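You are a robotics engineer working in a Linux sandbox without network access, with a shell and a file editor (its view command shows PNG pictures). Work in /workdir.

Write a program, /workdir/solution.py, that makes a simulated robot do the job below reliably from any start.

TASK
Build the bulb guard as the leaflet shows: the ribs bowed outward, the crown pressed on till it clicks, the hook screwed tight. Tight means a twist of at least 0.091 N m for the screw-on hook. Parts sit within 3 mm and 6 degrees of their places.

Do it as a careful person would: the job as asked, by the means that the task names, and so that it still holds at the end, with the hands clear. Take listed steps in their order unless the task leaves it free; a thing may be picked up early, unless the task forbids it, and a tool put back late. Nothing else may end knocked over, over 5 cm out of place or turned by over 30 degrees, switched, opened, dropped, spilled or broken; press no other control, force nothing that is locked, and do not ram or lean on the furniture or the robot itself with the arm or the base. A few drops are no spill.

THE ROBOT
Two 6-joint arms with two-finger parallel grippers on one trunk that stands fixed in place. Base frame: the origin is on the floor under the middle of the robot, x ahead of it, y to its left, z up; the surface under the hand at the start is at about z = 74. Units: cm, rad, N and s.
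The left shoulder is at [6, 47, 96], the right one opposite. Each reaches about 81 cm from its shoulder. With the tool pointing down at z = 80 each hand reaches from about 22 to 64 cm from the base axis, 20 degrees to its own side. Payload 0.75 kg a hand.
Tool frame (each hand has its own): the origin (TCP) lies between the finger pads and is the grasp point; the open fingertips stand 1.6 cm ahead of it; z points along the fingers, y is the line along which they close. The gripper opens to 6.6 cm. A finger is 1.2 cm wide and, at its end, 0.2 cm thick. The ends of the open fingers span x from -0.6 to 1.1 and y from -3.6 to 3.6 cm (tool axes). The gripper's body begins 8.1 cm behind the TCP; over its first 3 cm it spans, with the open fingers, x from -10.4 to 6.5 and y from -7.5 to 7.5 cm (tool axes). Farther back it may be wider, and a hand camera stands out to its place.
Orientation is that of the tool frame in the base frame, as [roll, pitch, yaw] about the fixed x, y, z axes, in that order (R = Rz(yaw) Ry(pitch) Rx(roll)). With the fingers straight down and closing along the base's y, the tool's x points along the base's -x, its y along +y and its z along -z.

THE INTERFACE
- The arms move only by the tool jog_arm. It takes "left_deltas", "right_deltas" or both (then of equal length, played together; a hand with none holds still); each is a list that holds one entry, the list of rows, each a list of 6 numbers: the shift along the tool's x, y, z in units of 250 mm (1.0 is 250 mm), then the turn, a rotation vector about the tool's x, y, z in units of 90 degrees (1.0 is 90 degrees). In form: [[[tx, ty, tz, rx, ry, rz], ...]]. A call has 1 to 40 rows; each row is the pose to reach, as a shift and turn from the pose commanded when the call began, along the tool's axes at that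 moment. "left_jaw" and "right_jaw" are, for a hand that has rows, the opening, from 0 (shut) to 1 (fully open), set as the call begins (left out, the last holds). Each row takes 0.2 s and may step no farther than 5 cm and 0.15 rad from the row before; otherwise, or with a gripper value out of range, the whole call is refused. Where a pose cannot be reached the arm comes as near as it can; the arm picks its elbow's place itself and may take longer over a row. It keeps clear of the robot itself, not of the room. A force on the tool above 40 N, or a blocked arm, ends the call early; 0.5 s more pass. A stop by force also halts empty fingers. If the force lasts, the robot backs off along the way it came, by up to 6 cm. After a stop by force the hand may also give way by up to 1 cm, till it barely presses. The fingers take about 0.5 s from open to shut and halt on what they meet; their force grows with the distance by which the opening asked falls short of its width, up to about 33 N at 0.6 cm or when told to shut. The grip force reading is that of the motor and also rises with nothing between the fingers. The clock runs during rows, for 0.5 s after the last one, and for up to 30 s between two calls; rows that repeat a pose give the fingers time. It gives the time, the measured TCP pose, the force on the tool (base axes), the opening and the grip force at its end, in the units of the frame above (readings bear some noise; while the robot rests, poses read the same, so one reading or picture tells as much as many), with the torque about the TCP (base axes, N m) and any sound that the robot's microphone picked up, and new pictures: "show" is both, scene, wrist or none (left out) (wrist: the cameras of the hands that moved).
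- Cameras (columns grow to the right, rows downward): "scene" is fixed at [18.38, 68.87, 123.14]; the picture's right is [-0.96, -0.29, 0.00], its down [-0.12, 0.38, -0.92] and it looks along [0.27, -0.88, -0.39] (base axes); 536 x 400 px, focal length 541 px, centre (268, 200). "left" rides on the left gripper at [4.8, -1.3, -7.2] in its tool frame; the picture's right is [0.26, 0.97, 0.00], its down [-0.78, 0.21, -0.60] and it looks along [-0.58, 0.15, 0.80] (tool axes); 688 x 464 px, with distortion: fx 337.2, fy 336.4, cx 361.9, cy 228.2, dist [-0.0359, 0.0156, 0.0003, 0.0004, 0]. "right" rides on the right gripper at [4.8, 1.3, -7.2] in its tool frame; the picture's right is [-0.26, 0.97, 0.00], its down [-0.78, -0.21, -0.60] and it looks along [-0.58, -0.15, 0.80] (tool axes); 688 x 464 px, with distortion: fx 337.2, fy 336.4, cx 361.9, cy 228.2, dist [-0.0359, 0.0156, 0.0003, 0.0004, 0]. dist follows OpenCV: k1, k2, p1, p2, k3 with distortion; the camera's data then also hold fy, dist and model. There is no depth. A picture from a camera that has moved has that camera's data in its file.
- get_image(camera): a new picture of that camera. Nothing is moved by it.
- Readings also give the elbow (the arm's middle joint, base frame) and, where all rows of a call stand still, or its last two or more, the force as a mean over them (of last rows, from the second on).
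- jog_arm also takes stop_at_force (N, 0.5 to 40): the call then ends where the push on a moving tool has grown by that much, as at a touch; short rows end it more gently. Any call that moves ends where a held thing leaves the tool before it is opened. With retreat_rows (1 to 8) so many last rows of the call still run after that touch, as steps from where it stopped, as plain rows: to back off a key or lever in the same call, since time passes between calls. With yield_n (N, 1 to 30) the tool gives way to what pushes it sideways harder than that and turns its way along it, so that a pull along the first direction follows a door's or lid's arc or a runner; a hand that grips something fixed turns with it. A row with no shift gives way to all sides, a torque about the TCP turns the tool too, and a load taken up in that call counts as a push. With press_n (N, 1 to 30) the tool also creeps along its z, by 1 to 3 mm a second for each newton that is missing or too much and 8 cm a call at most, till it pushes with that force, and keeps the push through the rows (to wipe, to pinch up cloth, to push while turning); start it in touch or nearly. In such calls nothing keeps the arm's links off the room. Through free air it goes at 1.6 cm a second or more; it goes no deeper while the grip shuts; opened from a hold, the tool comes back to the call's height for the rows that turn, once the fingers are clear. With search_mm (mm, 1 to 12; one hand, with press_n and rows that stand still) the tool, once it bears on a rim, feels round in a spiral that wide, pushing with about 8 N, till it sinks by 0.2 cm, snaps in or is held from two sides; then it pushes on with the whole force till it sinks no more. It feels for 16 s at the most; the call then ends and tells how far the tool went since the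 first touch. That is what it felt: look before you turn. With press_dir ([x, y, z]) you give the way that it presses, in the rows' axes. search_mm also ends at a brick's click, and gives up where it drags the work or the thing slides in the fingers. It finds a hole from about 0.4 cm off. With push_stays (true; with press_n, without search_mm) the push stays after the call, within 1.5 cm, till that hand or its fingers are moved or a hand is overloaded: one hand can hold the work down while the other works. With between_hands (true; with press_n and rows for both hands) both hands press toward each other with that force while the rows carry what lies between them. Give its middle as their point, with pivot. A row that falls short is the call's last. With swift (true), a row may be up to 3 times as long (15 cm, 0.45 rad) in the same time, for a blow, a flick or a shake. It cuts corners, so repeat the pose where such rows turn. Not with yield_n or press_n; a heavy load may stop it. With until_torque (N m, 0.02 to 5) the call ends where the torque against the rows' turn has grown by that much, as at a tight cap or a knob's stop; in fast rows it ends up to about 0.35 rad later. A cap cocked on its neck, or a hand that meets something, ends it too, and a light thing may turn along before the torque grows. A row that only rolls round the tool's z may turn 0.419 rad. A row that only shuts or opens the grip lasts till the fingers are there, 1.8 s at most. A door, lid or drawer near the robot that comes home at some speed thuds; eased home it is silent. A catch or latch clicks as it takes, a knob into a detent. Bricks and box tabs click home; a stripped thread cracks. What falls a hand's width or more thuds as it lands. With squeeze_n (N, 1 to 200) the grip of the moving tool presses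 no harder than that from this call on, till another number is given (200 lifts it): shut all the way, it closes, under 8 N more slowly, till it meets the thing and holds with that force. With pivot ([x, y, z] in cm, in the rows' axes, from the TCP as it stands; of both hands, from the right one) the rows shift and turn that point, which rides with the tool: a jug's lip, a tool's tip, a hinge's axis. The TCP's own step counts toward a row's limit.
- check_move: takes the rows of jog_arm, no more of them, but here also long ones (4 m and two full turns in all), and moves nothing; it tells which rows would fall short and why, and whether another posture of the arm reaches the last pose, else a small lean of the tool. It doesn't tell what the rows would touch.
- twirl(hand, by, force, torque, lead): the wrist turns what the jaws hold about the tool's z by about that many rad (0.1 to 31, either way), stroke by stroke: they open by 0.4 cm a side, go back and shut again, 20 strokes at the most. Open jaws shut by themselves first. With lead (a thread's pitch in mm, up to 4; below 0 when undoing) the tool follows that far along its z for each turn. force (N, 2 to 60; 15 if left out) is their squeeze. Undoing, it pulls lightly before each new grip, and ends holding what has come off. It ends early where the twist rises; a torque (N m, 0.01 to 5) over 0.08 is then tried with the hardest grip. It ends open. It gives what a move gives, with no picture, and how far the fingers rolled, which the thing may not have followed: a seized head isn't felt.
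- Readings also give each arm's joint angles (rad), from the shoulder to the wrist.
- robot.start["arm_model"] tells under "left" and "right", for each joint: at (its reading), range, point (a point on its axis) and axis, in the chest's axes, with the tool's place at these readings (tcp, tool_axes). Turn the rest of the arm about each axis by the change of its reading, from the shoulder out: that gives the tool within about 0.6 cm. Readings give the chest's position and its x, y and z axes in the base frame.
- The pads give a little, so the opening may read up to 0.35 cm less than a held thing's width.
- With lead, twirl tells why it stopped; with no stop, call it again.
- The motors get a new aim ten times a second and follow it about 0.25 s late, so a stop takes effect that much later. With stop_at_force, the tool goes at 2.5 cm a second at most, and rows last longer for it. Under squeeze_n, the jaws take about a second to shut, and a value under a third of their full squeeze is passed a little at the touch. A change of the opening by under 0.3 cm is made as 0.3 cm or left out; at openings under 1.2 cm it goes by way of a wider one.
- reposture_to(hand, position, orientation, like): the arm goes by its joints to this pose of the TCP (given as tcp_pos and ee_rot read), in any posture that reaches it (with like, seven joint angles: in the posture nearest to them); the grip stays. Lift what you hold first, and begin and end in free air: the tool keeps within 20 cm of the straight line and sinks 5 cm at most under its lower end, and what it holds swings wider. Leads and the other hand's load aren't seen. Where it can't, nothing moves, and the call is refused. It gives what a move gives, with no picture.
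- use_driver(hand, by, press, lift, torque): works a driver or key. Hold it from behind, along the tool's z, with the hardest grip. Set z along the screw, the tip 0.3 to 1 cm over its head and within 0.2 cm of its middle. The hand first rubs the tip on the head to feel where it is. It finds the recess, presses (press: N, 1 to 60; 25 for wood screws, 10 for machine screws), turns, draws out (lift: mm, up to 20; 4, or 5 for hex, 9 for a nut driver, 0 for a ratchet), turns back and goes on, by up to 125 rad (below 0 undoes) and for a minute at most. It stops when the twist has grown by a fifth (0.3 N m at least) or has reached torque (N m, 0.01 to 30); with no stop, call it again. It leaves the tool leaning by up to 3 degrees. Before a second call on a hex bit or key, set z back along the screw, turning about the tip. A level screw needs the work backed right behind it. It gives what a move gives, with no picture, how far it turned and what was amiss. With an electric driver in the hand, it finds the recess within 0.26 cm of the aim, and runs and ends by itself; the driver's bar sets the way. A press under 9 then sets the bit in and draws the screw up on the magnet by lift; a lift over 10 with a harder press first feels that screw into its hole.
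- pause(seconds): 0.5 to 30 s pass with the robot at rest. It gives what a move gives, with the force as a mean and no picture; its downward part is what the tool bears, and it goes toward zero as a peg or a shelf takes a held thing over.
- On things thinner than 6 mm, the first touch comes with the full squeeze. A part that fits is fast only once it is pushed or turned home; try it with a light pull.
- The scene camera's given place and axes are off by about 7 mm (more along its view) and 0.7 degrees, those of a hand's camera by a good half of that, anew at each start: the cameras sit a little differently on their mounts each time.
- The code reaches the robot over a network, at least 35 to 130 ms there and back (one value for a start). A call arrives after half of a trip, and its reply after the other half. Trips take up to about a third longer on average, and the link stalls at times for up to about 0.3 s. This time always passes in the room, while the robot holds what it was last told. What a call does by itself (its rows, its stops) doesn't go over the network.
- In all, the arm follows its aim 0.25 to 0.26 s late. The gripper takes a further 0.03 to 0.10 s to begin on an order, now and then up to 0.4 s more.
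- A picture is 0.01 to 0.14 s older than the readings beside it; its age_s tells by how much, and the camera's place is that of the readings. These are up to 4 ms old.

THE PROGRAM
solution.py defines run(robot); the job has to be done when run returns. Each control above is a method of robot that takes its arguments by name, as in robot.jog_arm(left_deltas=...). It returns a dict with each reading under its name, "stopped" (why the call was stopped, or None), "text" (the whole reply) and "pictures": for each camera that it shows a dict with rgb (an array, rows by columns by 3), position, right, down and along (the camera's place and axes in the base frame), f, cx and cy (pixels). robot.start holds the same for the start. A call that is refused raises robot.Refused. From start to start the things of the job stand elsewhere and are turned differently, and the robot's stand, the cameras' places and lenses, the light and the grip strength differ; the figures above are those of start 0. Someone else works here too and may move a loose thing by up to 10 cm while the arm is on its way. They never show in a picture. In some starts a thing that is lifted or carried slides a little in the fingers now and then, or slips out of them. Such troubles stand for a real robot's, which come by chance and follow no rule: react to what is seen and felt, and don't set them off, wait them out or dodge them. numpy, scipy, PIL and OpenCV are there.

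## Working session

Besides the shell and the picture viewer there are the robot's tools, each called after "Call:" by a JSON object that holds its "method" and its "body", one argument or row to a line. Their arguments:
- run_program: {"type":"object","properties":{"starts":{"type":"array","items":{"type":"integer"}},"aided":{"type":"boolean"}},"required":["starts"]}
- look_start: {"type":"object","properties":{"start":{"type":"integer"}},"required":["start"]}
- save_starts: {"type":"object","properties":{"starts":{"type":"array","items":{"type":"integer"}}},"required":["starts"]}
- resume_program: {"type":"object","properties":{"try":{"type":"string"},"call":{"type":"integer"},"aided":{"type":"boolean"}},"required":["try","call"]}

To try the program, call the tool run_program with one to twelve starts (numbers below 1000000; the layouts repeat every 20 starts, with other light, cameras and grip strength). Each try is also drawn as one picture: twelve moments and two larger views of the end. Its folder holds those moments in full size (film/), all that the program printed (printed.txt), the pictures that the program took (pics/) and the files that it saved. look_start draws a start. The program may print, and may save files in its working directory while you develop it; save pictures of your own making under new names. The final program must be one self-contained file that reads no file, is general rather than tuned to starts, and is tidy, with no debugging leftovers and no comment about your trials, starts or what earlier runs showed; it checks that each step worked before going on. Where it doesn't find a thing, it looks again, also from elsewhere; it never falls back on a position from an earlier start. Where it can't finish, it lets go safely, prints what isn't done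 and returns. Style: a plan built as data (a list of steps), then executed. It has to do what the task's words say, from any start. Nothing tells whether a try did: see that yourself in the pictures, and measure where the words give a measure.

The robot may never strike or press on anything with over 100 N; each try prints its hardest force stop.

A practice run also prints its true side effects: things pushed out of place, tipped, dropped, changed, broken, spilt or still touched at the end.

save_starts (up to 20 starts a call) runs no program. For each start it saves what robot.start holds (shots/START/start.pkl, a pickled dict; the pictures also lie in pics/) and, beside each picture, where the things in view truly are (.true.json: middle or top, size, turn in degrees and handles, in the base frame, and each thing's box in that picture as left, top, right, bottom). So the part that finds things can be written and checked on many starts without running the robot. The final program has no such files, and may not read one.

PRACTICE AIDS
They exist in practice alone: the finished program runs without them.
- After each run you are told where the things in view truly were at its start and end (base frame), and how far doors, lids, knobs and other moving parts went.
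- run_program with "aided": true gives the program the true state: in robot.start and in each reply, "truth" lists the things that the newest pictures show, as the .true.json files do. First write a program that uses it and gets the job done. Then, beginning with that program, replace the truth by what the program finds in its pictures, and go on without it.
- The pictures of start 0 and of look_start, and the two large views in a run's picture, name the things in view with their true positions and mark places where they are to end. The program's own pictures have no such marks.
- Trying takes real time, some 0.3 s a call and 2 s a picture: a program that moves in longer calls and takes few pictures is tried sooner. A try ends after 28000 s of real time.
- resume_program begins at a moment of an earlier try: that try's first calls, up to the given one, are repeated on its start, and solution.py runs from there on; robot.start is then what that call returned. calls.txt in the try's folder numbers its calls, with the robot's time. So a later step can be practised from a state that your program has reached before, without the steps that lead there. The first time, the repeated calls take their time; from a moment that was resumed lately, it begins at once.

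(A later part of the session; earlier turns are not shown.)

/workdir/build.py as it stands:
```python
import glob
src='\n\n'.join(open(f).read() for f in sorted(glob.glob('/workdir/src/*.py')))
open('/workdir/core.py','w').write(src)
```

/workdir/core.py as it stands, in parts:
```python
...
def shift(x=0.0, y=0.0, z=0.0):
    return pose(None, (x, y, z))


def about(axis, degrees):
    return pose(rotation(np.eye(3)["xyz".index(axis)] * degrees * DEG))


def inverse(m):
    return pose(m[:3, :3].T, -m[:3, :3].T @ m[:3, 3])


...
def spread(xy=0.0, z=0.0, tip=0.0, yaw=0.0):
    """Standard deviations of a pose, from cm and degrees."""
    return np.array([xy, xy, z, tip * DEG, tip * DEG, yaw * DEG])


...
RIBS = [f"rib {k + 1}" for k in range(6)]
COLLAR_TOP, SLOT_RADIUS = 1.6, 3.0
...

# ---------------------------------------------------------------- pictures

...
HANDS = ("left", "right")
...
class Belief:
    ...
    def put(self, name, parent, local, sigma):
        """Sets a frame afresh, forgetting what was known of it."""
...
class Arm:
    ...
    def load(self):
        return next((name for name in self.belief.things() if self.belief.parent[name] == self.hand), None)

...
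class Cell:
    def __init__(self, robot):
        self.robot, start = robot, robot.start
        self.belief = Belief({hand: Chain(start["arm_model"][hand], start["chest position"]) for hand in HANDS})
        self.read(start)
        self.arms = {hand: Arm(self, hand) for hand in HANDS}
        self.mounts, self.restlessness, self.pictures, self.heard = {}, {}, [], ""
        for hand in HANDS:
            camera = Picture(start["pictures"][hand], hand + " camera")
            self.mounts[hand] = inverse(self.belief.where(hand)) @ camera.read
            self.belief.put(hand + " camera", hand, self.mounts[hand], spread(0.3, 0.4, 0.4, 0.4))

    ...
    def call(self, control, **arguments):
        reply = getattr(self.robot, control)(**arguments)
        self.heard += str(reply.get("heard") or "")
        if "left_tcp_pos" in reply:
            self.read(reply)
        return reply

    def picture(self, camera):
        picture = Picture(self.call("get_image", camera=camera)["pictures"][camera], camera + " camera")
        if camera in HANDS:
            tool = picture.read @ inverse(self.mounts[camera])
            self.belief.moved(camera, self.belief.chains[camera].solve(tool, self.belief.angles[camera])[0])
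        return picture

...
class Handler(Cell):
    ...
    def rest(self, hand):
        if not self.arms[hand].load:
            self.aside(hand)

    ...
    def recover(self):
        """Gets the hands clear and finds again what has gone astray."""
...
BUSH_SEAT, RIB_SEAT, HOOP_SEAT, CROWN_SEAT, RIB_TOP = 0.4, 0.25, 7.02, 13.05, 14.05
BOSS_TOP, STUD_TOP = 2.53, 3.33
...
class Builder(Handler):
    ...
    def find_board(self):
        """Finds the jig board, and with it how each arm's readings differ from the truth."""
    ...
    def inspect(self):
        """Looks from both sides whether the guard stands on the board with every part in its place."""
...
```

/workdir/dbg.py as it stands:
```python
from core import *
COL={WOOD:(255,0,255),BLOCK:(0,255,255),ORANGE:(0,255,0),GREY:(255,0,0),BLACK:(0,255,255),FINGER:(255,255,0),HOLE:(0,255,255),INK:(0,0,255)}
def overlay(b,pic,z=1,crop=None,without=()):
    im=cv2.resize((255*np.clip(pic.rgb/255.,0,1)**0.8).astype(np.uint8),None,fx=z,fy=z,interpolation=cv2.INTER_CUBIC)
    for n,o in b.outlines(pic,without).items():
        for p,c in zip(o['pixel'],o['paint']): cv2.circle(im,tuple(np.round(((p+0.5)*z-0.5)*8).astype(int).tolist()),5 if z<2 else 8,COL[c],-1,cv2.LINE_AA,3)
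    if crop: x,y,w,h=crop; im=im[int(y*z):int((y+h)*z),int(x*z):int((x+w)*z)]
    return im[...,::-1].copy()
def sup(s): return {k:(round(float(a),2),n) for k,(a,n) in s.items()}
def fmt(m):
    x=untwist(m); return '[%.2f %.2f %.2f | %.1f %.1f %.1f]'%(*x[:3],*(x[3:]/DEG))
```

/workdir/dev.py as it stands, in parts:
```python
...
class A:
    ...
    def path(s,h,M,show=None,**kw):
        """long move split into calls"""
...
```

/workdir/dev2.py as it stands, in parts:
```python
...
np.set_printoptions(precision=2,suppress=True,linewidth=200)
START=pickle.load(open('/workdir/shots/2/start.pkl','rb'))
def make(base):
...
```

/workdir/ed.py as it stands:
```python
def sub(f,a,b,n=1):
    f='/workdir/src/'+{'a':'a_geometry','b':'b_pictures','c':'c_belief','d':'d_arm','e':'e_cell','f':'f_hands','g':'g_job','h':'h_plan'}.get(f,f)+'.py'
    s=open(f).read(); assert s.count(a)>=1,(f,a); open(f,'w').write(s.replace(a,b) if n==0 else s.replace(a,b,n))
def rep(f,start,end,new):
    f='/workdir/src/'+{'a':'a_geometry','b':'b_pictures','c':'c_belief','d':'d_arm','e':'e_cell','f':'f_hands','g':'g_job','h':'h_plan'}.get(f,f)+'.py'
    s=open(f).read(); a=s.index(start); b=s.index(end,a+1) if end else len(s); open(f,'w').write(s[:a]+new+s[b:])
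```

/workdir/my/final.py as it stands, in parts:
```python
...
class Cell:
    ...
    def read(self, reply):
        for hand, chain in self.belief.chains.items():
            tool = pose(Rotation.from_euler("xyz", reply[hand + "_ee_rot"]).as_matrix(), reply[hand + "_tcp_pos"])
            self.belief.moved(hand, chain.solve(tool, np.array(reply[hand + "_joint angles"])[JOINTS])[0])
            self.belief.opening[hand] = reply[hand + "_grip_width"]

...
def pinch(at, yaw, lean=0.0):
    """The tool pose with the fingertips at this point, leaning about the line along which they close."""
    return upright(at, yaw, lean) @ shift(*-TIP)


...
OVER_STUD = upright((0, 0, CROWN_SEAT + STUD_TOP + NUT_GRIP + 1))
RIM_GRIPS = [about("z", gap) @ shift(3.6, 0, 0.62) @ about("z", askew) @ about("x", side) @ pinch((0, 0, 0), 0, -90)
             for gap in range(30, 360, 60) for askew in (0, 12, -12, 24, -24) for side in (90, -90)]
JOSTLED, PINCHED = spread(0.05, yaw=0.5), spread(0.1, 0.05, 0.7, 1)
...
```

```bash
cd /workdir; tail -3 runs/063_start221/calls.txt; cat > my/r221.py <<'E'
import sys,time,traceback; sys.path.insert(0,'/workdir')
from dev2 import *
import core
def truth(w):
    w.call('get_image',camera='scene')
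    return w.truth['things'] if isinstance(w.truth,dict) else w.truth
def radii(w):
    T=truth(w); c=[t for t in T if 'collar' in t['name']][0]['centre']
    print('  radii',[(t['yaw'],round(float(np.hypot(t['centre'][0]-c[0],t['centre'][1]-c[1])),2)) for t in T if 'rib' in t['name']],[np.subtract(t['centre'],c) for t in T if 'hoop' in t['name']])
class R:
    def __init__(s,r): s.r=r
    def __getattr__(s,n): return getattr(s.r,n)
def run(robot):
    r=R(robot); st=dict(robot.pause(seconds=0.5)); st['arm_model']=START['arm_model']; st['chest position']=START['chest position']
    st['pictures']={h:robot.get_image(camera=h)['pictures'][h] for h in HANDS}; r.start=st
    w=make(Builder)(r); b=w.belief
    ribs=list(core.RIBS); core.RIBS[:]=[]; w.find_board(); core.RIBS[:]=ribs
    T=truth(w); g=lambda n:[t for t in T if n in t['name']][0]
    true_board=shift(*g('board')['centre'][:2],76.1)@about('z',g('board')['yaw']+90)
    c=shift(*g('collar')['centre'][:2],76.1)@about('z',g('collar')['yaw'])
    b.put('collar','board',inverse(true_board)@c,spread(0.2,yaw=2))
    b.put('bush','collar',shift(z=BUSH_SEAT),spread(0.03,0.03,0.3))
    for k,n in enumerate(RIBS): b.put(n,'collar',about('z',60*k)@shift(SLOT_RADIUS,0,RIB_SEAT),spread(0.03,0.03,1,1))
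    b.put('hoop','collar',shift(z=HOOP_SEAT),spread(0.1,0.1,1)); b.put('crown','collar',shift(z=CROWN_SEAT),spread(0.05,0.05,0.3))
    b.put('hook','crown',shift(z=BOSS_TOP)@about('z',g('hook')['yaw']-g('collar')['yaw']),spread(0.02,0.1,0.3,8))
    w.clicked=True
    for h in HANDS: w.rest(h)
    radii(w)
    for k in range(3):
        try: w.inspect(); print('fine'); break
        except Trouble as t: print(t); radii(w); w.recover()
    radii(w)
E
cp my/r221.py solution.py
```

```text
811 1425.8 s jog_arm
812 1425.9 s get_image
813 1430.9 s jog_arm
```

Call:
{"method": "resume_program", "body": {
  "try": "063_start221",
  "call": 813,
  "aided": true
}}

```text
start 221: the program ran to its end; ended at 1551 s after 62 calls; force stops 0; side effects: none; picture: runs/070_start221/film.png
truly, at the start (base frame, cm): guard collar middle [49.2, -0.9, 76.9], turned -90.0 degrees; holder bush middle [41.6, 12.0, 77.3], turned -90.0 degrees; curved guard rib middle [44.8, 19.5, 82.9], turned 0.0 degrees; curved guard rib middle [44.8, 25.7, 82.9], turned 0.0 degrees; curved guard rib middle [44.7, 31.9, 82.9], turned 0.0 degrees; curved guard rib middle [44.0, -21.5, 82.9], turned 0.0 degrees; curved guard rib middle [44.1, -27.7, 82.9], turned 0.0 degrees; curved guard rib middle [44.1, -33.9, 82.9], turned 0.0 degrees; guard hoop middle [56.6, 18.1, 76.8], turned -90.0 degrees; guard crown middle [57.8, -17.9, 77.7], turned -90.0 degrees; screw-on hook middle [42.3, -13.5, 78.9], turned -90.0 degrees; bulb guard jig board middle [49.2, -0.9, 75.6], turned -90.0 degrees
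truly, at the end (base frame, cm): guard collar middle [39.1, -2.6, 76.9], turned -106.0 degrees; holder bush middle [39.1, -2.6, 77.7], turned 74.0 degrees; curved guard rib middle [43.3, -1.6, 83.2], turned 12.0 degrees; curved guard rib middle [40.3, 1.6, 83.2], turned 72.0 degrees; curved guard rib middle [36.1, 0.6, 83.2], turned 132.0 degrees; curved guard rib middle [42.1, -5.7, 83.2], turned -47.0 degrees; curved guard rib middle [37.8, -6.8, 83.2], turned -107.0 degrees; curved guard rib middle [34.8, -3.6, 83.2], turned -166.0 degrees; guard hoop middle [39.1, -2.6, 83.8], turned -161.0 degrees; guard crown middle [39.1, -2.6, 90.8], turned -78.0 degrees; screw-on hook middle [39.0, -2.6, 94.3], turned 171.0 degrees
  radii [(12.0, 4.32), (72.0, 4.37), (132.0, 4.39), (-47.0, 4.31), (-106.0, 3.98), (-166.0, 4.41)] [array([ 0. , -0.1,  6.9])]
leans [-2.47  0.09  0.21 -0.28  0.04  0.39] [0.12 0.01 7.06] 0.19
lift right 1.25 [4.26 2.32 8.87] [4.24 2.45 7.62] rib at 0.0
the rib 1 leaned in
  radii [(12.0, 4.32), (72.0, 4.37), (132.0, 4.39), (-47.0, 4.31), (-107.0, 4.4), (-166.0, 4.41)] [array([0. , 0. , 6.9])]
leans [ 0.11 -0.02  0.18  0.16  0.25  0.4 ] [-0.    0.02  7.06] 0.23
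fine
  radii [(12.0, 4.32), (72.0, 4.37), (132.0, 4.39), (-47.0, 4.31), (-107.0, 4.4), (-166.0, 4.41)] [array([0. , 0. , 6.9])]
```

```bash
cd /workdir; cat final.py; python3 final.py; wc -l my/final.py; awk 'length>120 {print FILENAME": "FNR": "length}' my/final.py; grep -n "debug\|DEBUG\|open(\|pickle" my/final.py | head; sed -n 1,30p my/final.py
```

```text
import re
exec(open('/workdir/build.py').read())
out=[l for l in src.split('\n') if not l.endswith('# DEBUG')]
text=re.sub(r'\n{4,}','\n\n\n','\n'.join(out))
open('/workdir/my/final.py','w').write(text)
compile(text,'final','exec'); print(len(text.split('\n')),'lines', 'debug' in text)
2186 lines False
2185 my/final.py
my/final.py: 1914: 123
"""Builds the bulb guard with two arms, guided by the hand cameras.

Models of the parts are fitted to the edges in each picture. One Kalman filter holds the parts' poses together with
the errors of the arms and cameras, and every step of PLAN is checked against it before the next one begins.
"""
import contextlib
import itertools
from collections import namedtuple

import cv2
import numpy as np
from scipy.spatial import cKDTree
from scipy.spatial.transform import Rotation

# ---------------------------------------------------------------- poses (cm, rad)

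DEG = np.pi / 180
DOWN = np.diag([-1.0, 1.0, -1.0])


def skew(w):
    return np.array([[0, -w[2], w[1]], [w[2], 0, -w[0]], [-w[1], w[0], 0]], float)


def rotation(w):
    angle, k = np.linalg.norm(w), skew(w)
    if angle < 1e-9:
        return np.eye(3) + k
    return np.eye(3) + np.sin(angle) / angle * k + (1 - np.cos(angle)) / angle**2 * k @ k
```

```bash
cd /workdir; sed -n 1914p my/final.py; cat runs/065_start230/printed.txt | cut -c1-200; echo; cat runs/065_start239/printed.txt | cut -c1-200 | tail -22; grep -h "^twists" runs/06[0-2]*/printed.txt runs/065*/printed.txt | cut -c1-120 | head -50
```

```text
                for gap in range(30, 360, 60) for askew in (0, 12, -12, 24, -24) for slant in slants for side in (90, -90)]
trace rib 1 left True 0.96 [-0.2   0.18 -0.24  0.82  1.1  -0.46] call 146
felt -0.04 [-0.13  0.01  0.46]
trace rib 3 left True 0.94 [-0.28 -0.19 -0.31 -0.9   1.45  0.23] call 321
M10@514 
PUSHED rib 6 -151.02977675645752
  radii [(29.0, 4.7), (89.0, 4.6), (148.0, 4.27), (-31.0, 4.44), (-90.0, 4.1), (-151.0, 4.12)]
   call 551 jog_arm stopped in row 1 (right hand): the held thing left the tool; c=m {}
trace crown right True 1.0 [ 0.04 -0.03 -1.89  0.61 -2.07 -0.84] call 552
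trace crown right False 0.7 [0. 0. 0. 0. 0. 0.] call 555
press the crown on till it clicks: the crown has shifted in the fingers
found crown board [  8.34 -17.17  -0.03] 0.27 view 0
trace crown right True 0.97 [-0.01  0.01 -0.4   0.03  0.11 -0.56] call 584
trace crown right True 0.97 [ 0.06  0.07  0.    1.67 -1.97 -0.33] call 610
trace crown right True 0.98 [-0.01  0.1   0.03  2.38  0.04  0.07] call 629
trace crown right True 0.98 [ 0.03  0.1   0.02  2.43 -0.99 -0.28] call 649
press the crown on till it clicks: the crown did not click
trace crown right True 0.99 [ 0.11  0.07  0.06  2.   -3.64  0.2 ] call 708
trace crown right True 1.0 [-0.02 -0.09 -0.01 -3.06  0.29 -0.03] call 783
trace crown right True 0.98 [-0.17 -0.14  0.03 -3.73  4.51  0.32] call 789
press the crown on till it clicks: the crown did not go over the ribs' tips
trace crown right True 0.96 [-0.02 -0.08  0.03 -2.11  0.24 -0.86] call 836
trace crown right True 0.98 [-0.11 -0.12  0.02 -3.88  2.88 -0.33] call 848
trace crown right True 0.98 [ 0.05  0.1   0.05  2.66 -1.7   0.4 ] call 874
   call 878 jog_arm None {'heard': 'snap'}
M11@889 found hook board [  1.21 -14.29   0.  ] 0.0 view 0
pull 1 0.09 2.98 2.94
M12@1026    call 1142 jog_arm stopped in row 14 (right hand): the torque grew by the amount asked; c=m {}
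twists [0.1  0.16 0.16 0.18 0.16 0.17 0.18]
strokes 10 2.36
M13@1152 M14@1182   radii [(18.0, 4.33), (80.0, 4.36), (141.0, 4.33), (-43.0, 4.32), (-101.0, 4.39), (-159.0, 4.33)]
leans [ 0.45  0.42  0.21  0.03 -0.28 -0.01] [-0.06 -0.03  7.07] 0.43
M15@1194   radii [(18.0, 4.33), (80.0, 4.36), (141.0, 4.33), (-43.0, 4.32), (-101.0, 4.39), (-159.0, 4.33)]

pull 1 0.52 3.09 3.1
M12@570    call 697 jog_arm stopped in row 19 (right hand): the torque grew by the amount asked; c=m {}
twists [0.17 0.16 0.15 0.23 0.24]
strokes 10 2.34
M13@705 M14@720 Traceback (most recent call last):
  File "solution.py", line 32, in run
    if k==15 and seed%3: from_side(w,rng)
                         ~~~~~~~~~^^^^^^^
  File "solution.py", line 23, in from_side
    for r in (5.8,5.3,4.9,4.75): arm.settle(apply(at(r),TIP),0.07)
                                 ~~~~~~~~~~^^^^^^^^^^^^^^^^^^^^^^^
  File "/workdir/core.py", line 864, in settle
    self.nudge(target, pace=0.5)
    ~~~~~~~~~~^^^^^^^^^^^^^^^^^^
  File "/workdir/core.py", line 858, in nudge
    return self.move(shift(*(target - at)) @ self.tool, **options)
           ~~~~~~~~~^^^^^^^^^^^^^^^^^^^^^^^^^^^^^^^^^^^^^^^^^^^^^^
  File "/workdir/core.py", line 849, in move
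    raise Trouble(f"the {self.hand} arm cannot reach {np.round(goal[:3, 3])}")
core.Trouble: the right arm cannot reach [41. -5. 85.]
leans [ 0.08  0.27  0.   -0.38 -0.01 -0.48] [ 0.06 -0.01  7.09] 0.43
M15@747   radii [(6.0, 4.11), (71.0, 4.35), (127.0, 4.08), (-53.0, 4.22), (-116.0, 4.35), (-173.0, 4.13)]
twists [0.12 0.18 0.13 0.17 0.22 0.21]
twists [0.12 0.16 0.19 0.17 0.21 0.21]
twists [0.17 0.17 0.22 0.25]
twists [0.16 0.18 0.18 0.24]
twists [0.12 0.16 0.18 0.21 0.24]
twists [0.19 0.2  0.22 0.26]
twists [0.14 0.18 0.23 0.2  0.31]
twists [0.15 0.2  0.25 0.27]
twists [0.14 0.16 0.21 0.24 0.27]
twists [0.21 0.17 0.15 0.19 0.25]
twists [0.1  0.14 0.13 0.15 0.18 0.22 0.28]
twists [0.16 0.16 0.18 0.27]
twists [0.13 0.17 0.14 0.22 0.33]
twists [0.13 0.18 0.16 0.24 0.27]
twists [0.14 0.16 0.2  0.22 0.27]
twists [0.11 0.15 0.14 0.19 0.2  0.24]
twists [0.11 0.14 0.13 0.23 0.18 0.16 0.14 0.11 0.2 ]
twists [0.17 0.16 0.18 0.13 0.22 0.32]
twists [0.15 0.15 0.18 0.16 0.21 0.25]
twists [0.1  0.16 0.16 0.18 0.16 0.17 0.18]
twists [0.19 0.2  0.16 0.27]
twists [0.19 0.18 0.34]
twists [0.13 0.21 0.27 0.31]
twists [0.13 0.17 0.18 0.24 0.31]
twists [0.14 0.14 0.19 0.25 0.26]
twists [0.18 0.28 0.3 ]
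twists [0.15 0.19 0.35]
twists [0.17 0.16 0.15 0.23 0.24]
```

```bash
cd /workdir; ls runs/065_start239/o07* | xargs -n1 basename | tr '\n' ' '; tail -5 runs/065_start239/looks.txt; ls runs/065_start239/pics | tail -4; grep -h "^twists" runs/065_start230/debug.txt
```

```text
o0710_l.jpg o0710_r.jpg o0714_l.jpg o0714_r.jpg o0724_r.jpg o0727_r.jpg o0739_l.jpg o0745_r.jpg 714 ('left', 'right') board:85/297 rib2:64/92 rib3:0/7 rib4:100/30 rib5:96/73 rib6:89/152 collar:94/18 crown:93/230 hoop:92/243 bush:13/15 hook:93/134 left:100/105 holders:77/70 right:99/160
724 ('right',) board:99/131 rib1:87/52 rib2:91/44 rib3:86/57 rib4:91/101 rib5:89/93 rib6:82/11 collar:89/109 crown:87/141 hoop:92/177 bush:32/28 hook:100/133 right:15/61
727 ('right',) board:97/136 rib1:91/43 rib2:91/33 rib3:83/76 rib4:94/95 rib5:93/100 rib6:80/10 collar:90/125 crown:85/150 hoop:91/198 bush:37/43 hook:100/123 right:23/60
739 ('left',) board:89/195 holders:89/44 rib1:94/47 rib2:88/52 rib3:96/27 rib4:100/21 rib5:100/46 rib6:98/45 collar:83/24 crown:99/87 hoop:99/161 bush:60/20 hook:98/94 left:98/187
745 ('right',) board:52/242 holders:21/28 rib1:79/34 rib2:0/20 rib3:90/29 rib4:79/53 rib5:98/40 rib6:67/45 collar:82/88 crown:98/59 hoop:46/157 bush:71/21 hook:98/60 right:100/178
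799_right.json
799_right.png
803_scene.json
803_scene.png
twists [ 0.03 -0.01] -0.32
twists [0.01 0.02] -0.79
twists [0.01 0.02] -0.8
twists [0.04 0.02] -0.8
twists [0.03 0.01] -0.8
twists [0.01 0.  ] -0.79
twists [0.05 0.04] -0.81
twists [ 0.03 -0.  ] -0.79
twists [0.02 0.03] -0.8
twists [0.04 0.  ] -0.8
twists [0.04 0.05] -0.81
twists [0.1  0.16 0.16 0.18 0.16 0.17 0.18]
```

View /workdir/runs/065_start239/film.png

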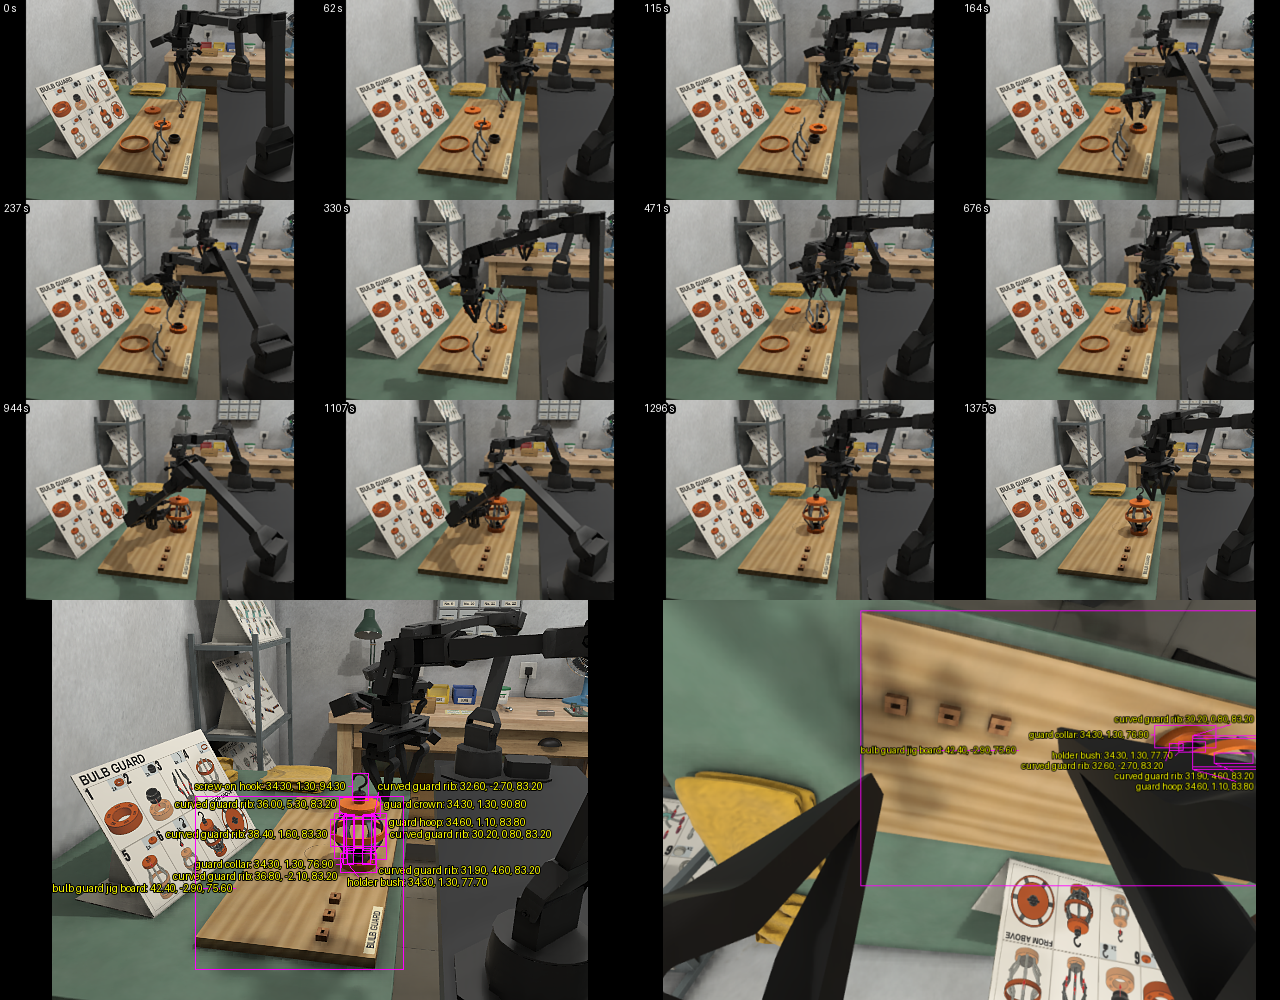

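```bash
cd /workdir; cat > my/e76.py <<'E'
from ed import *
sub('g','''                @ pinch((0, 0, 0), 0, -90)
                for gap in range(30, 360, 60) for askew in (0, 12, -12, 24, -24) for slant in slants for side in (90, -90)]''','''                @ pinch((0, 0, 0), 0, -90) for gap in range(30, 360, 60)
                for askew in (0, 12, -12, 24, -24) for slant in slants for side in (90, -90)]''')
E
PYTHONPATH=/workdir python3 my/e76.py; python3 final.py; awk 'length>120 {print FILENAME": "FNR": "length}' my/final.py; cat > my/unused.py <<'E'
import ast,re,sys,collections,builtins
src=open('/workdir/my/final.py').read(); tree=ast.parse(src)
words=collections.Counter(re.findall(r'[A-Za-z_]\w*',src))
for n in ast.walk(tree):
    if isinstance(n,(ast.FunctionDef,ast.ClassDef)) and words[n.name]<2: print('unused def',n.name)
    if isinstance(n,ast.FunctionDef):
        st={x.id for x in ast.walk(n) if isinstance(x,ast.Name) and isinstance(x.ctx,ast.Store)}|{a.arg for a in n.args.args}
        ld={x.id for x in ast.walk(n) if isinstance(x,ast.Name) and isinstance(x.ctx,ast.Load)}
        u=st-ld-{'_','self'}
        if u: print('unused local',n.name,u)
for n in tree.body:
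    if isinstance(n,ast.Assign):
        for x in ast.walk(n):
            if isinstance(x,ast.Name) and isinstance(x.ctx,ast.Store) and words[x.id]<2: print('unused const',x.id)
allst={x.id for x in ast.walk(tree) if isinstance(x,ast.Name) and isinstance(x.ctx,ast.Store)}|{a.arg for a in ast.walk(tree) if isinstance(a,ast.arg)}|{n.name for n in ast.walk(tree) if isinstance(n,(ast.FunctionDef,ast.ClassDef,ast.ExceptHandler))}|{(a.asname or a.name) for a in ast.walk(tree) if isinstance(a,ast.alias)}|set(dir(builtins))
print('undefined',{x.id for x in ast.walk(tree) if isinstance(x,ast.Name)}-allst)
E
python3 my/unused.py; cp my/final.py solution.py; cp my/final.py my/final_071.py; rm -rf my/src_071; cp -r src my/src_071
```

```text
2186 lines False
undefined set()
```

Call:
{"method": "run_program", "body": {
  "starts": [240,241,242,243,244,245,246,247,248,249]
}}

```text
start 240: the program ran to its end; ended at 1305 s after 672 calls; force stops 0; side effects: none; picture: runs/071_start240/film.png
truly, at the start (base frame, cm): guard collar middle [44.0, -8.2, 76.9], turned -93.0 degrees; holder bush middle [37.1, 5.2, 77.3], turned -93.0 degrees; curved guard rib middle [40.6, 12.5, 82.9], turned -3.0 degrees; curved guard rib middle [40.9, 18.7, 82.9], turned -3.0 degrees; curved guard rib middle [41.2, 24.9, 82.9], turned -3.0 degrees; curved guard rib middle [37.7, -28.4, 82.9], turned -3.0 degrees; curved guard rib middle [37.5, -34.6, 82.9], turned -3.0 degrees; curved guard rib middle [37.2, -40.8, 82.9], turned -3.0 degrees; guard hoop middle [52.3, 10.5, 76.8], turned -93.0 degrees; guard crown middle [51.7, -25.5, 77.7], turned -93.0 degrees; screw-on hook middle [36.4, -20.4, 78.9], turned -93.0 degrees; bulb guard jig board middle [44.0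, -8.2, 75.6], turned -93.0 degrees
truly, at the end (base frame, cm): guard collar middle [33.4, -1.5, 76.9], turned -101.0 degrees; holder bush middle [33.4, -1.6, 77.7], turned -101.0 degrees; curved guard rib middle [37.5, -0.1, 83.2], turned 19.0 degrees; curved guard rib middle [34.1, 2.8, 83.2], turned 81.0 degrees; curved guard rib middle [30.0, 1.3, 83.2], turned 141.0 degrees; curved guard rib middle [36.6, -4.4, 83.2], turned -43.0 degrees; curved guard rib middle [32.5, -5.8, 83.2], turned -102.0 degrees; curved guard rib middle [29.3, -3.0, 83.2], turned -160.0 degrees; guard hoop middle [33.4, -1.5, 83.8], turned -106.0 degrees; guard crown middle [33.4, -1.5, 90.8], turned -104.0 degrees; screw-on hook middle [33.3, -1.5, 94.3], turned 168.0 degrees; bulb guard jig board middle [44.0, -8.2, 75.6], turned -93.0 degrees
press the crown on till it clicks: the crown is not where it was
The bulb guard is built.

start 241: the program ran to its end; ended at 1499 s after 767 calls; force stops 0; side effects: bulb guard does not stay where it was left; picture: runs/071_start241/film.png
truly, at the start (base frame, cm): guard collar middle [49.2, -0.9, 76.9], turned -90.0 degrees; holder bush middle [41.6, 12.0, 77.3], turned -90.0 degrees; curved guard rib middle [44.8, 19.6, 82.9], turned 0.0 degrees; curved guard rib middle [44.8, 25.8, 82.9], turned 0.0 degrees; curved guard rib middle [44.7, 32.0, 82.9], turned 0.0 degrees; curved guard rib middle [44.0, -21.4, 82.9], turned 0.0 degrees; curved guard rib middle [44.1, -27.6, 82.9], turned 0.0 degrees; curved guard rib middle [44.1, -33.8, 82.9], turned 0.0 degrees; guard hoop middle [56.6, 18.1, 76.8], turned -90.0 degrees; guard crown middle [57.8, -17.9, 77.7], turned -90.0 degrees; screw-on hook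 middle [42.3, -13.5, 78.9], turned -90.0 degrees; bulb guard jig board middle [49.2, -0.9, 75.6], turned -90.0 degrees
truly, at the end (base frame, cm): guard collar middle [39.6, -0.9, 76.9], turned -98.0 degrees; holder bush middle [39.7, -0.9, 77.7], turned -125.0 degrees; curved guard rib middle [43.7, 0.7, 83.2], turned 20.0 degrees; curved guard rib middle [40.2, 3.4, 83.2], turned 83.0 degrees; curved guard rib middle [36.1, 1.7, 83.2], turned 144.0 degrees; curved guard rib middle [43.1, -3.6, 83.2], turned -38.0 degrees; curved guard rib middle [39.0, -5.2, 83.2], turned -98.0 degrees; curved guard rib middle [35.6, -2.6, 83.2], turned -156.0 degrees; guard hoop middle [39.6, -1.0, 83.8], turned -162.0 degrees; guard crown middle [39.6, -0.9, 90.8], turned -69.0 degrees; screw-on hook middle [39.6, -0.9, 94.3], turned -164.0 degrees; bulb guard jig board middle [49.2, -0.9, 75.6], turned -90.0 degrees; bulb guard leaflet middle [80.1, -2.4, 87.3], turned -98.0 degrees
lower the hoop over the ribs: the hoop is not where it was
take the hands clear: the left arm cannot reach [44.  8. 88.]
take the hands clear: the left arm cannot reach [43.  7. 88.]
take the hands clear: the left arm cannot reach [43.  7. 88.]
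take the hands clear: the left arm cannot reach [43.  7. 88.]
take the hands clear: the left arm cannot reach [43.  7. 88.]
take the hands clear: the left arm cannot reach [43.  7. 88.]
the left hand could not be taken clear: the left arm cannot reach [43.  7. 88.]
Not done: take the hands clear; look the finished guard over

start 242: the program ran to its end; ended at 1515 s after 767 calls; force stops 0; side effects: none; picture: runs/071_start242/film.png
truly, at the start (base frame, cm): guard collar middle [43.1, -0.6, 76.9], turned -92.0 degrees; holder bush middle [36.0, 12.6, 77.3], turned -92.0 degrees; curved guard rib middle [39.4, 20.0, 82.9], turned -2.0 degrees; curved guard rib middle [39.6, 26.2, 82.9], turned -2.0 degrees; curved guard rib middle [39.8, 32.4, 82.9], turned -2.0 degrees; curved guard rib middle [37.2, -21.0, 82.9], turned -2.0 degrees; curved guard rib middle [37.0, -27.2, 82.9], turned -2.0 degrees; curved guard rib middle [36.9, -33.4, 82.9], turned -2.0 degrees; guard hoop middle [51.1, 18.1, 76.8], turned -92.0 degrees; guard crown middle [51.1, -17.9, 77.7], turned -92.0 degrees; screw-on hook middle [35.7, -13.0, 78.9], turned -92.0 degrees; bulb guard jig board middle [43.1, -0.6, 75.6], turned -92.0 degrees; bulb guard leaflet middle [73.3, 5.2, 87.3], turned -93.0 degrees
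truly, at the end (base frame, cm): guard collar middle [34.5, 2.0, 76.9], turned -53.0 degrees; holder bush middle [34.4, 2.0, 77.7], turned -143.0 degrees; curved guard rib middle [38.9, 2.5, 83.2], turned 6.0 degrees; curved guard rib middle [36.2, 6.0, 83.2], turned 67.0 degrees; curved guard rib middle [32.0, 5.5, 83.2], turned 128.0 degrees; curved guard rib middle [37.1, -1.5, 83.2], turned -56.0 degrees; curved guard rib middle [32.9, -2.0, 83.2], turned -114.0 degrees; curved guard rib middle [30.2, 1.4, 83.2], turned -173.0 degrees; guard hoop middle [34.6, 2.0, 83.8], turned -178.0 degrees; guard crown middle [34.5, 2.0, 90.8], turned -109.0 degrees; screw-on hook middle [34.5, 2.0, 94.3], turned -161.0 degrees; bulb guard jig board middle [43.1, -0.6, 75.6], turned -92.0 degrees
The bulb guard is built.

start 243: the program ran to its end; ended at 1500 s after 872 calls; force stops 0; side effects: none; picture: runs/071_start243/film.png
truly, at the start (base frame, cm): guard collar middle [44.8, 10.8, 76.9], turned -91.0 degrees; holder bush middle [37.6, 23.9, 77.3], turned -91.0 degrees; curved guard rib middle [40.9, 31.4, 82.9], turned -1.0 degrees; curved guard rib middle [41.1, 37.6, 82.9], turned -1.0 degrees; curved guard rib middle [41.2, 43.8, 82.9], turned -1.0 degrees; curved guard rib middle [39.2, -9.6, 82.9], turned -1.0 degrees; curved guard rib middle [39.0, -15.8, 82.9], turned -1.0 degrees; curved guard rib middle [38.9, -22.0, 82.9], turned -1.0 degrees; guard hoop middle [52.7, 29.6, 76.8], turned -91.0 degrees; guard crown middle [53.0, -6.4, 77.7], turned -91.0 degrees; screw-on hook middle [37.6, -1.6, 78.9], turned -91.0 degrees; bulb guard jig board middle [44.8, 10.8, 75.6], turned -91.0 degrees; bulb guard leaflet middle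 [77.2, 1.7, 87.3], turned -79.0 degrees
truly, at the end (base frame, cm): guard collar middle [38.4, -2.6, 76.9], turned -24.0 degrees; holder bush middle [38.4, -2.6, 77.7], turned 97.0 degrees; curved guard rib middle [41.9, 0.0, 83.2], turned 36.0 degrees; curved guard rib middle [37.9, 1.7, 83.2], turned 97.0 degrees; curved guard rib middle [34.4, -0.9, 83.2], turned 157.0 degrees; curved guard rib middle [42.5, -4.3, 83.2], turned -21.0 degrees; curved guard rib middle [39.0, -6.9, 83.2], turned -82.0 degrees; curved guard rib middle [34.9, -5.2, 83.2], turned -145.0 degrees; guard hoop middle [38.4, -2.6, 83.8], turned -147.0 degrees; guard crown middle [38.4, -2.6, 90.8], turned -54.0 degrees; screw-on hook middle [38.4, -2.6, 94.4], turned -176.0 degrees; bulb guard jig board middle [44.9, 10.8, 75.6], turned -91.0 degrees; bulb guard leaflet middle [77.2, 1.7, 87.3], turned -79.0 degrees
screw the hook tight: the left arm cannot reach [38. -2. 93.]
screw the hook tight: the right arm cannot reach [43. -8. 89.]
screw the hook tight: the right arm cannot reach [43. -8. 89.]
screw the hook tight: the right arm cannot reach [43. -8. 89.]
screw the hook tight: the right arm cannot reach [43. -8. 89.]
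screw the hook tight: the right arm cannot reach [43. -8. 89.]
the right hand could not be taken clear: the right arm cannot reach [43. -8. 89.]
Not done: screw the hook tight; take the hands clear; look the finished guard over

start 244: the program ran to its end; ended at 1446 s after 749 calls; force stops 0; side effects: none; picture: runs/071_start244/film.png
truly, at the start (base frame, cm): guard collar middle [45.5, 3.5, 76.9], turned -89.0 degrees; holder bush middle [37.8, 16.4, 77.3], turned -89.0 degrees; curved guard rib middle [40.8, 23.9, 82.9], turned 1.0 degrees; curved guard rib middle [40.7, 30.1, 82.9], turned 1.0 degrees; curved guard rib middle [40.6, 36.3, 82.9], turned 1.0 degrees; curved guard rib middle [40.6, -17.1, 82.9], turned 1.0 degrees; curved guard rib middle [40.7, -23.3, 82.9], turned 1.0 degrees; curved guard rib middle [40.9, -29.5, 82.9], turned 1.0 degrees; guard hoop middle [52.6, 22.7, 76.8], turned -89.0 degrees; guard crown middle [54.3, -13.3, 77.7], turned -89.0 degrees; screw-on hook middle [38.8, -9.2, 78.9], turned -89.0 degrees; bulb guard jig board middle [45.5, 3.5, 75.6], turned -89.0 degrees
truly, at the end (base frame, cm): guard collar middle [35.9, 1.5, 76.9], turned -36.0 degrees; holder bush middle [36.0, 1.5, 77.7], turned -95.0 degrees; curved guard rib middle [39.9, 3.3, 83.2], turned 24.0 degrees; curved guard rib middle [36.3, 5.8, 83.2], turned 85.0 degrees; curved guard rib middle [32.4, 4.0, 83.2], turned 145.0 degrees; curved guard rib middle [39.4, -1.1, 83.2], turned -38.0 degrees; curved guard rib middle [35.5, -2.9, 83.2], turned -97.0 degrees; curved guard rib middle [32.0, -0.3, 83.2], turned -155.0 degrees; guard hoop middle [35.9, 1.5, 83.8], turned -160.0 degrees; guard crown middle [35.9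, 1.5, 90.8], turned -67.0 degrees; screw-on hook middle [36.0, 1.5, 94.3], turned 4.0 degrees; bulb guard jig board middle [45.5, 3.5, 75.6], turned -89.0 degrees
seat the bush in the collar: the bush is not where it was
The bulb guard is built.

start 245: the program ran to its end; ended at 1374 s after 763 calls; force stops 0; side effects: none; picture: runs/071_start245/film.png
truly, at the start (base frame, cm): guard collar middle [41.9, 15.1, 76.9], turned -90.0 degrees; holder bush middle [34.3, 28.1, 77.3], turned -90.0 degrees; curved guard rib middle [37.5, 35.6, 82.9], turned 0.0 degrees; curved guard rib middle [37.4, 41.8, 82.9], turned 0.0 degrees; curved guard rib middle [37.4, 48.0, 82.9], turned 0.0 degrees; curved guard rib middle [36.7, -5.4, 82.9], turned 0.0 degrees; curved guard rib middle [36.7, -11.6, 82.9], turned 0.0 degrees; curved guard rib middle [36.7, -17.8, 82.9], turned 0.0 degrees; guard hoop middle [49.3, 34.1, 76.8], turned -90.0 degrees; guard crown middle [50.5, -1.9, 77.7], turned -90.0 degrees; screw-on hook middle [34.9, 2.5, 78.9], turned -90.0 degrees; bulb guard jig board middle [41.9, 15.1, 75.6], turned -90.0 degrees; bulb guard leaflet middle [70.0, 9.6, 87.3], turned -91.0 degrees
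truly, at the end (base frame, cm): guard collar middle [33.5, 0.1, 76.9], turned -31.0 degrees; holder bush middle [33.4, 0.1, 77.7], turned 89.0 degrees; curved guard rib middle [37.3, 2.2, 83.2], turned 30.0 degrees; curved guard rib middle [33.5, 4.4, 83.2], turned 90.0 degrees; curved guard rib middle [29.7, 2.3, 83.2], turned 149.0 degrees; curved guard rib middle [37.2, -2.2, 83.2], turned -31.0 degrees; curved guard rib middle [33.4, -4.3, 83.2], turned -91.0 degrees; curved guard rib middle [29.7, -2.0, 83.2], turned -152.0 degrees; guard hoop middle [33.5, 0.0, 83.8], turned -157.0 degrees; guard crown middle [33.5, 0.1, 90.8], turned -93.0 degrees; screw-on hook middle [33.5, 0.0, 94.3], turned -88.0 degrees; bulb guard jig board middle [41.9, 15.1, 75.6], turned -90.0 degrees
The bulb guard is built.

start 246: the program ran to its end; ended at 1501 s after 770 calls; force stops 0; side effects: none; picture: runs/071_start246/film.png
truly, at the start (base frame, cm): guard collar middle [43.1, 6.9, 76.9], turned -89.0 degrees; holder bush middle [35.3, 19.8, 77.3], turned -89.0 degrees; curved guard rib middle [38.4, 27.3, 82.9], turned 1.0 degrees; curved guard rib middle [38.3, 33.5, 82.9], turned 1.0 degrees; curved guard rib middle [38.1, 39.7, 82.9], turned 1.0 degrees; curved guard rib middle [38.3, -13.7, 82.9], turned 1.0 degrees; curved guard rib middle [38.4, -19.9, 82.9], turned 1.0 degrees; curved guard rib middle [38.5, -26.1, 82.9], turned 1.0 degrees; guard hoop middle [50.2, 26.1, 76.8], turned -89.0 degrees; guard crown middle [52.0, -9.9, 77.7], turned -89.0 degrees; screw-on hook middle [36.4, -5.8, 78.9], turned -89.0 degrees; bulb guard jig board middle [43.1, 6.9, 75.6], turned -89.0 degrees
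truly, at the end (base frame, cm): guard collar middle [36.4, 1.7, 76.9], turned -152.0 degrees; holder bush middle [36.4, 1.6, 77.7], turned 58.0 degrees; curved guard rib middle [40.3, 3.7, 83.2], turned 27.0 degrees; curved guard rib middle [36.6, 6.0, 83.2], turned 88.0 degrees; curved guard rib middle [32.7, 4.0, 83.2], turned 149.0 degrees; curved guard rib middle [40.1, -0.7, 83.2], turned -33.0 degrees; curved guard rib middle [36.3, -2.7, 83.2], turned -92.0 degrees; curved guard rib middle [32.6, -0.4, 83.2], turned -152.0 degrees; guard hoop middle [36.4, 1.7, 83.8], turned 143.0 degrees; guard crown middle [36.4, 1.7, 90.8], turned -65.0 degrees; screw-on hook middle [36.5, 1.7, 94.3], turned 24.0 degrees; bulb guard jig board middle [43.1, 6.9, 75.6], turned -89.0 degrees
The bulb guard is built.

start 247: the program ran to its end; ended at 1446 s after 783 calls; force stops 0; side effects: none; picture: runs/071_start247/film.png
truly, at the start (base frame, cm): guard collar middle [43.9, 13.9, 76.9], turned -92.0 degrees; holder bush middle [36.9, 27.2, 77.3], turned -92.0 degrees; curved guard rib middle [40.4, 34.5, 82.9], turned -2.0 degrees; curved guard rib middle [40.6, 40.7, 82.9], turned -2.0 degrees; curved guard rib middle [40.9, 46.9, 82.9], turned -2.0 degrees; curved guard rib middle [37.8, -6.4, 82.9], turned -2.0 degrees; curved guard rib middle [37.5, -12.6, 82.9], turned -2.0 degrees; curved guard rib middle [37.3, -18.8, 82.9], turned -2.0 degrees; guard hoop middle [52.1, 32.6, 76.8], turned -92.0 degrees; guard crown middle [51.7, -3.5, 77.7], turned -92.0 degrees; screw-on hook middle [36.4, 1.6, 78.9], turned -92.0 degrees; bulb guard jig board middle [43.9, 13.9, 75.6], turned -92.0 degrees
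truly, at the end (base frame, cm): guard collar middle [33.1, -1.8, 76.9], turned -41.0 degrees; holder bush middle [33.1, -1.7, 77.7], turned 102.0 degrees; curved guard rib middle [37.3, -0.4, 83.2], turned 19.0 degrees; curved guard rib middle [33.9, 2.5, 83.2], turned 79.0 degrees; curved guard rib middle [29.8, 1.0, 83.2], turned 139.0 degrees; curved guard rib middle [36.4, -4.6, 83.2], turned -41.0 degrees; curved guard rib middle [32.3, -6.0, 83.2], turned -101.0 degrees; curved guard rib middle [29.0, -3.2, 83.2], turned -162.0 degrees; guard hoop middle [33.1, -1.8, 83.8], turned -164.0 degrees; guard crown middle [33.1, -1.8, 90.8], turned -101.0 degrees; screw-on hook middle [33.1, -1.8, 94.3], turned -110.0 degrees; bulb guard jig board middle [43.9, 13.8, 75.6], turned -92.0 degrees
lower the hoop over the ribs: the left arm was stopped: stopped in row 7 (left hand): the held thing left the tool; the commanded pose is now the measured one
The bulb guard is built.

start 248: the program ran to its end; ended at 1443 s after 726 calls; force stops 0; side effects: none; picture: runs/071_start248/film.png
truly, at the start (base frame, cm): guard collar middle [44.7, -2.0, 76.9], turned -92.0 degrees; holder bush middle [37.6, 11.2, 77.3], turned -92.0 degrees; curved guard rib middle [41.0, 18.6, 82.9], turned -2.0 degrees; curved guard rib middle [41.2, 24.8, 82.9], turned -2.0 degrees; curved guard rib middle [41.4, 31.0, 82.9], turned -2.0 degrees; curved guard rib middle [38.8, -22.4, 82.9], turned -2.0 degrees; curved guard rib middle [38.6, -28.6, 82.9], turned -2.0 degrees; curved guard rib middle [38.4, -34.8, 82.9], turned -2.0 degrees; guard hoop middle [52.7, 16.7, 76.8], turned -92.0 degrees; guard crown middle [52.6, -19.3, 77.7], turned -92.0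 degrees; screw-on hook middle [37.3, -14.4, 78.9], turned -92.0 degrees; bulb guard jig board middle [44.7, -2.0, 75.6], turned -92.0 degrees
truly, at the end (base frame, cm): guard collar middle [37.5, 1.2, 76.9], turned -44.0 degrees; holder bush middle [37.6, 1.2, 77.7], turned -101.0 degrees; curved guard rib middle [41.7, 2.4, 83.2], turned 16.0 degrees; curved guard rib middle [38.6, 5.4, 83.2], turned 76.0 degrees; curved guard rib middle [34.4, 4.2, 83.2], turned 138.0 degrees; curved guard rib middle [40.6, -1.9, 83.2], turned -46.0 degrees; curved guard rib middle [36.5, -3.0, 83.2], turned -104.0 degrees; curved guard rib middle [33.4, 0.0, 83.2], turned -163.0 degrees; guard hoop middle [37.6, 1.2, 83.8], turned -109.0 degrees; guard crown middle [37.5, 1.2, 90.8], turned -102.0 degrees; screw-on hook middle [37.5, 1.2, 94.3], turned -166.0 degrees; bulb guard jig board middle [44.7, -2.0, 75.6], turned -92.0 degrees
seat the bush in the collar: the bush is not where it was
The bulb guard is built.

start 249: the program ran to its end; ended at 1336 s after 717 calls; force stops 0; side effects: none; picture: runs/071_start249/film.png
truly, at the start (base frame, cm): guard collar middle [42.9, -6.4, 76.9], turned -89.0 degrees; holder bush middle [35.3, 6.5, 77.3], turned -89.0 degrees; curved guard rib middle [38.5, 14.0, 82.9], turned 1.0 degrees; curved guard rib middle [38.4, 20.2, 82.9], turned 1.0 degrees; curved guard rib middle [38.4, 26.4, 82.9], turned 1.0 degrees; curved guard rib middle [37.8, -27.0, 82.9], turned 1.0 degrees; curved guard rib middle [37.9, -33.2, 82.9], turned 1.0 degrees; curved guard rib middle [37.9, -39.4, 82.9], turned 1.0 degrees; guard hoop middle [50.3, 12.6, 76.8], turned -89.0 degrees; guard crown middle [51.6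, -23.4, 77.7], turned -89.0 degrees; screw-on hook middle [36.1, -19.1, 78.9], turned -89.0 degrees; bulb guard jig board middle [42.9, -6.4, 75.6], turned -89.0 degrees
truly, at the end (base frame, cm): guard collar middle [33.8, -0.6, 76.9], turned -95.0 degrees; holder bush middle [33.8, -0.6, 77.7], turned -94.0 degrees; curved guard rib middle [37.8, 1.2, 83.2], turned 24.0 degrees; curved guard rib middle [34.2, 3.7, 83.2], turned 85.0 degrees; curved guard rib middle [30.3, 1.9, 83.2], turned 148.0 degrees; curved guard rib middle [37.3, -3.2, 83.2], turned -39.0 degrees; curved guard rib middle [33.6, -4.9, 83.2], turned -96.0 degrees; curved guard rib middle [29.9, -2.4, 83.2], turned -155.0 degrees; guard hoop middle [33.9, -0.5, 83.8], turned -104.0 degrees; guard crown middle [33.8, -0.6, 90.8], turned -94.0 degrees; screw-on hook middle [33.8, -0.6, 94.3], turned -170.0 degrees; bulb guard jig board middle [43.0, -6.4, 75.6], turned -89.0 degrees
The bulb guard is built.
```

```bash
cd /workdir; ls runs/071_start241/pics | tail -8; ls runs/071_start243/pics | tail -12; tail -32 runs/071_start241/calls.txt | tr '\n' ';'; echo; cat runs/071_start241/pics/$(ls runs/071_start241/pics | grep left.json | tail -1); python3 -c "
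import pickle;s=pickle.load(open('/workdir/shots/2/start.pkl','rb'));print(s['arm_model']['left']['range'])"
```

```text
800_left.json
800_left.png
801_right.json
801_right.png
804_left.json
804_left.png
805_right.json
805_right.png
902_left.json
902_left.png
903_right.json
903_right.png
906_left.json
906_left.png
907_right.json
907_right.png
910_left.json
910_left.png
911_right.json
911_right.png
736 1445.2 s jog_arm;737 1446.0 s jog_arm;738 1446.1 s get_image;739 1446.3 s get_image;740 1456.4 s jog_arm;741 1457.2 s jog_arm;742 1457.3 s get_image;743 1457.5 s get_image;744 1467.1 s jog_arm;745 1467.9 s jog_arm;746 1468.0 s get_image;747 1468.2 s get_image;748 1470.7 s jog_arm;749 1471.5 s jog_arm;750 1471.6 s get_image;751 1471.8 s get_image;752 1474.4 s jog_arm;753 1475.7 s jog_arm;754 1476.9 s jog_arm;755 1478.5 s jog_arm;756 1479.8 s jog_arm;757 1481.0 s jog_arm;758 1482.2 s jog_arm;759 1483.5 s jog_arm;760 1484.8 s jog_arm;761 1486.1 s jog_arm;762 1487.3 s jog_arm;763 1488.5 s jog_arm;764 1489.8 s jog_arm;765 1491.0 s jog_arm;766 1497.8 s jog_arm;767 1499.0 s jog_arm;
{"position": [48.25, 5.32, 85.83], "right": [0.311, 0.0534, 0.9489], "down": [-0.3356, 0.9403, 0.0571], "along": [-0.8892, -0.3361, 0.3105], "f": 337.2, "cx": 361.9, "cy": 228.2, "fy": 336.4, "dist": [-0.0359, 0.0156, 0.0003, 0.0004, 0], "model": "radial", "age_s": 0.037}[[-3.05433, 3.05433], [-1.81514, 1.22173], [0.0, 0.0], [0.03491, 3.10669], [-3.05433, 3.05433], [-1.8326, 2.19911], [-3.05433, 3.05433]]
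```

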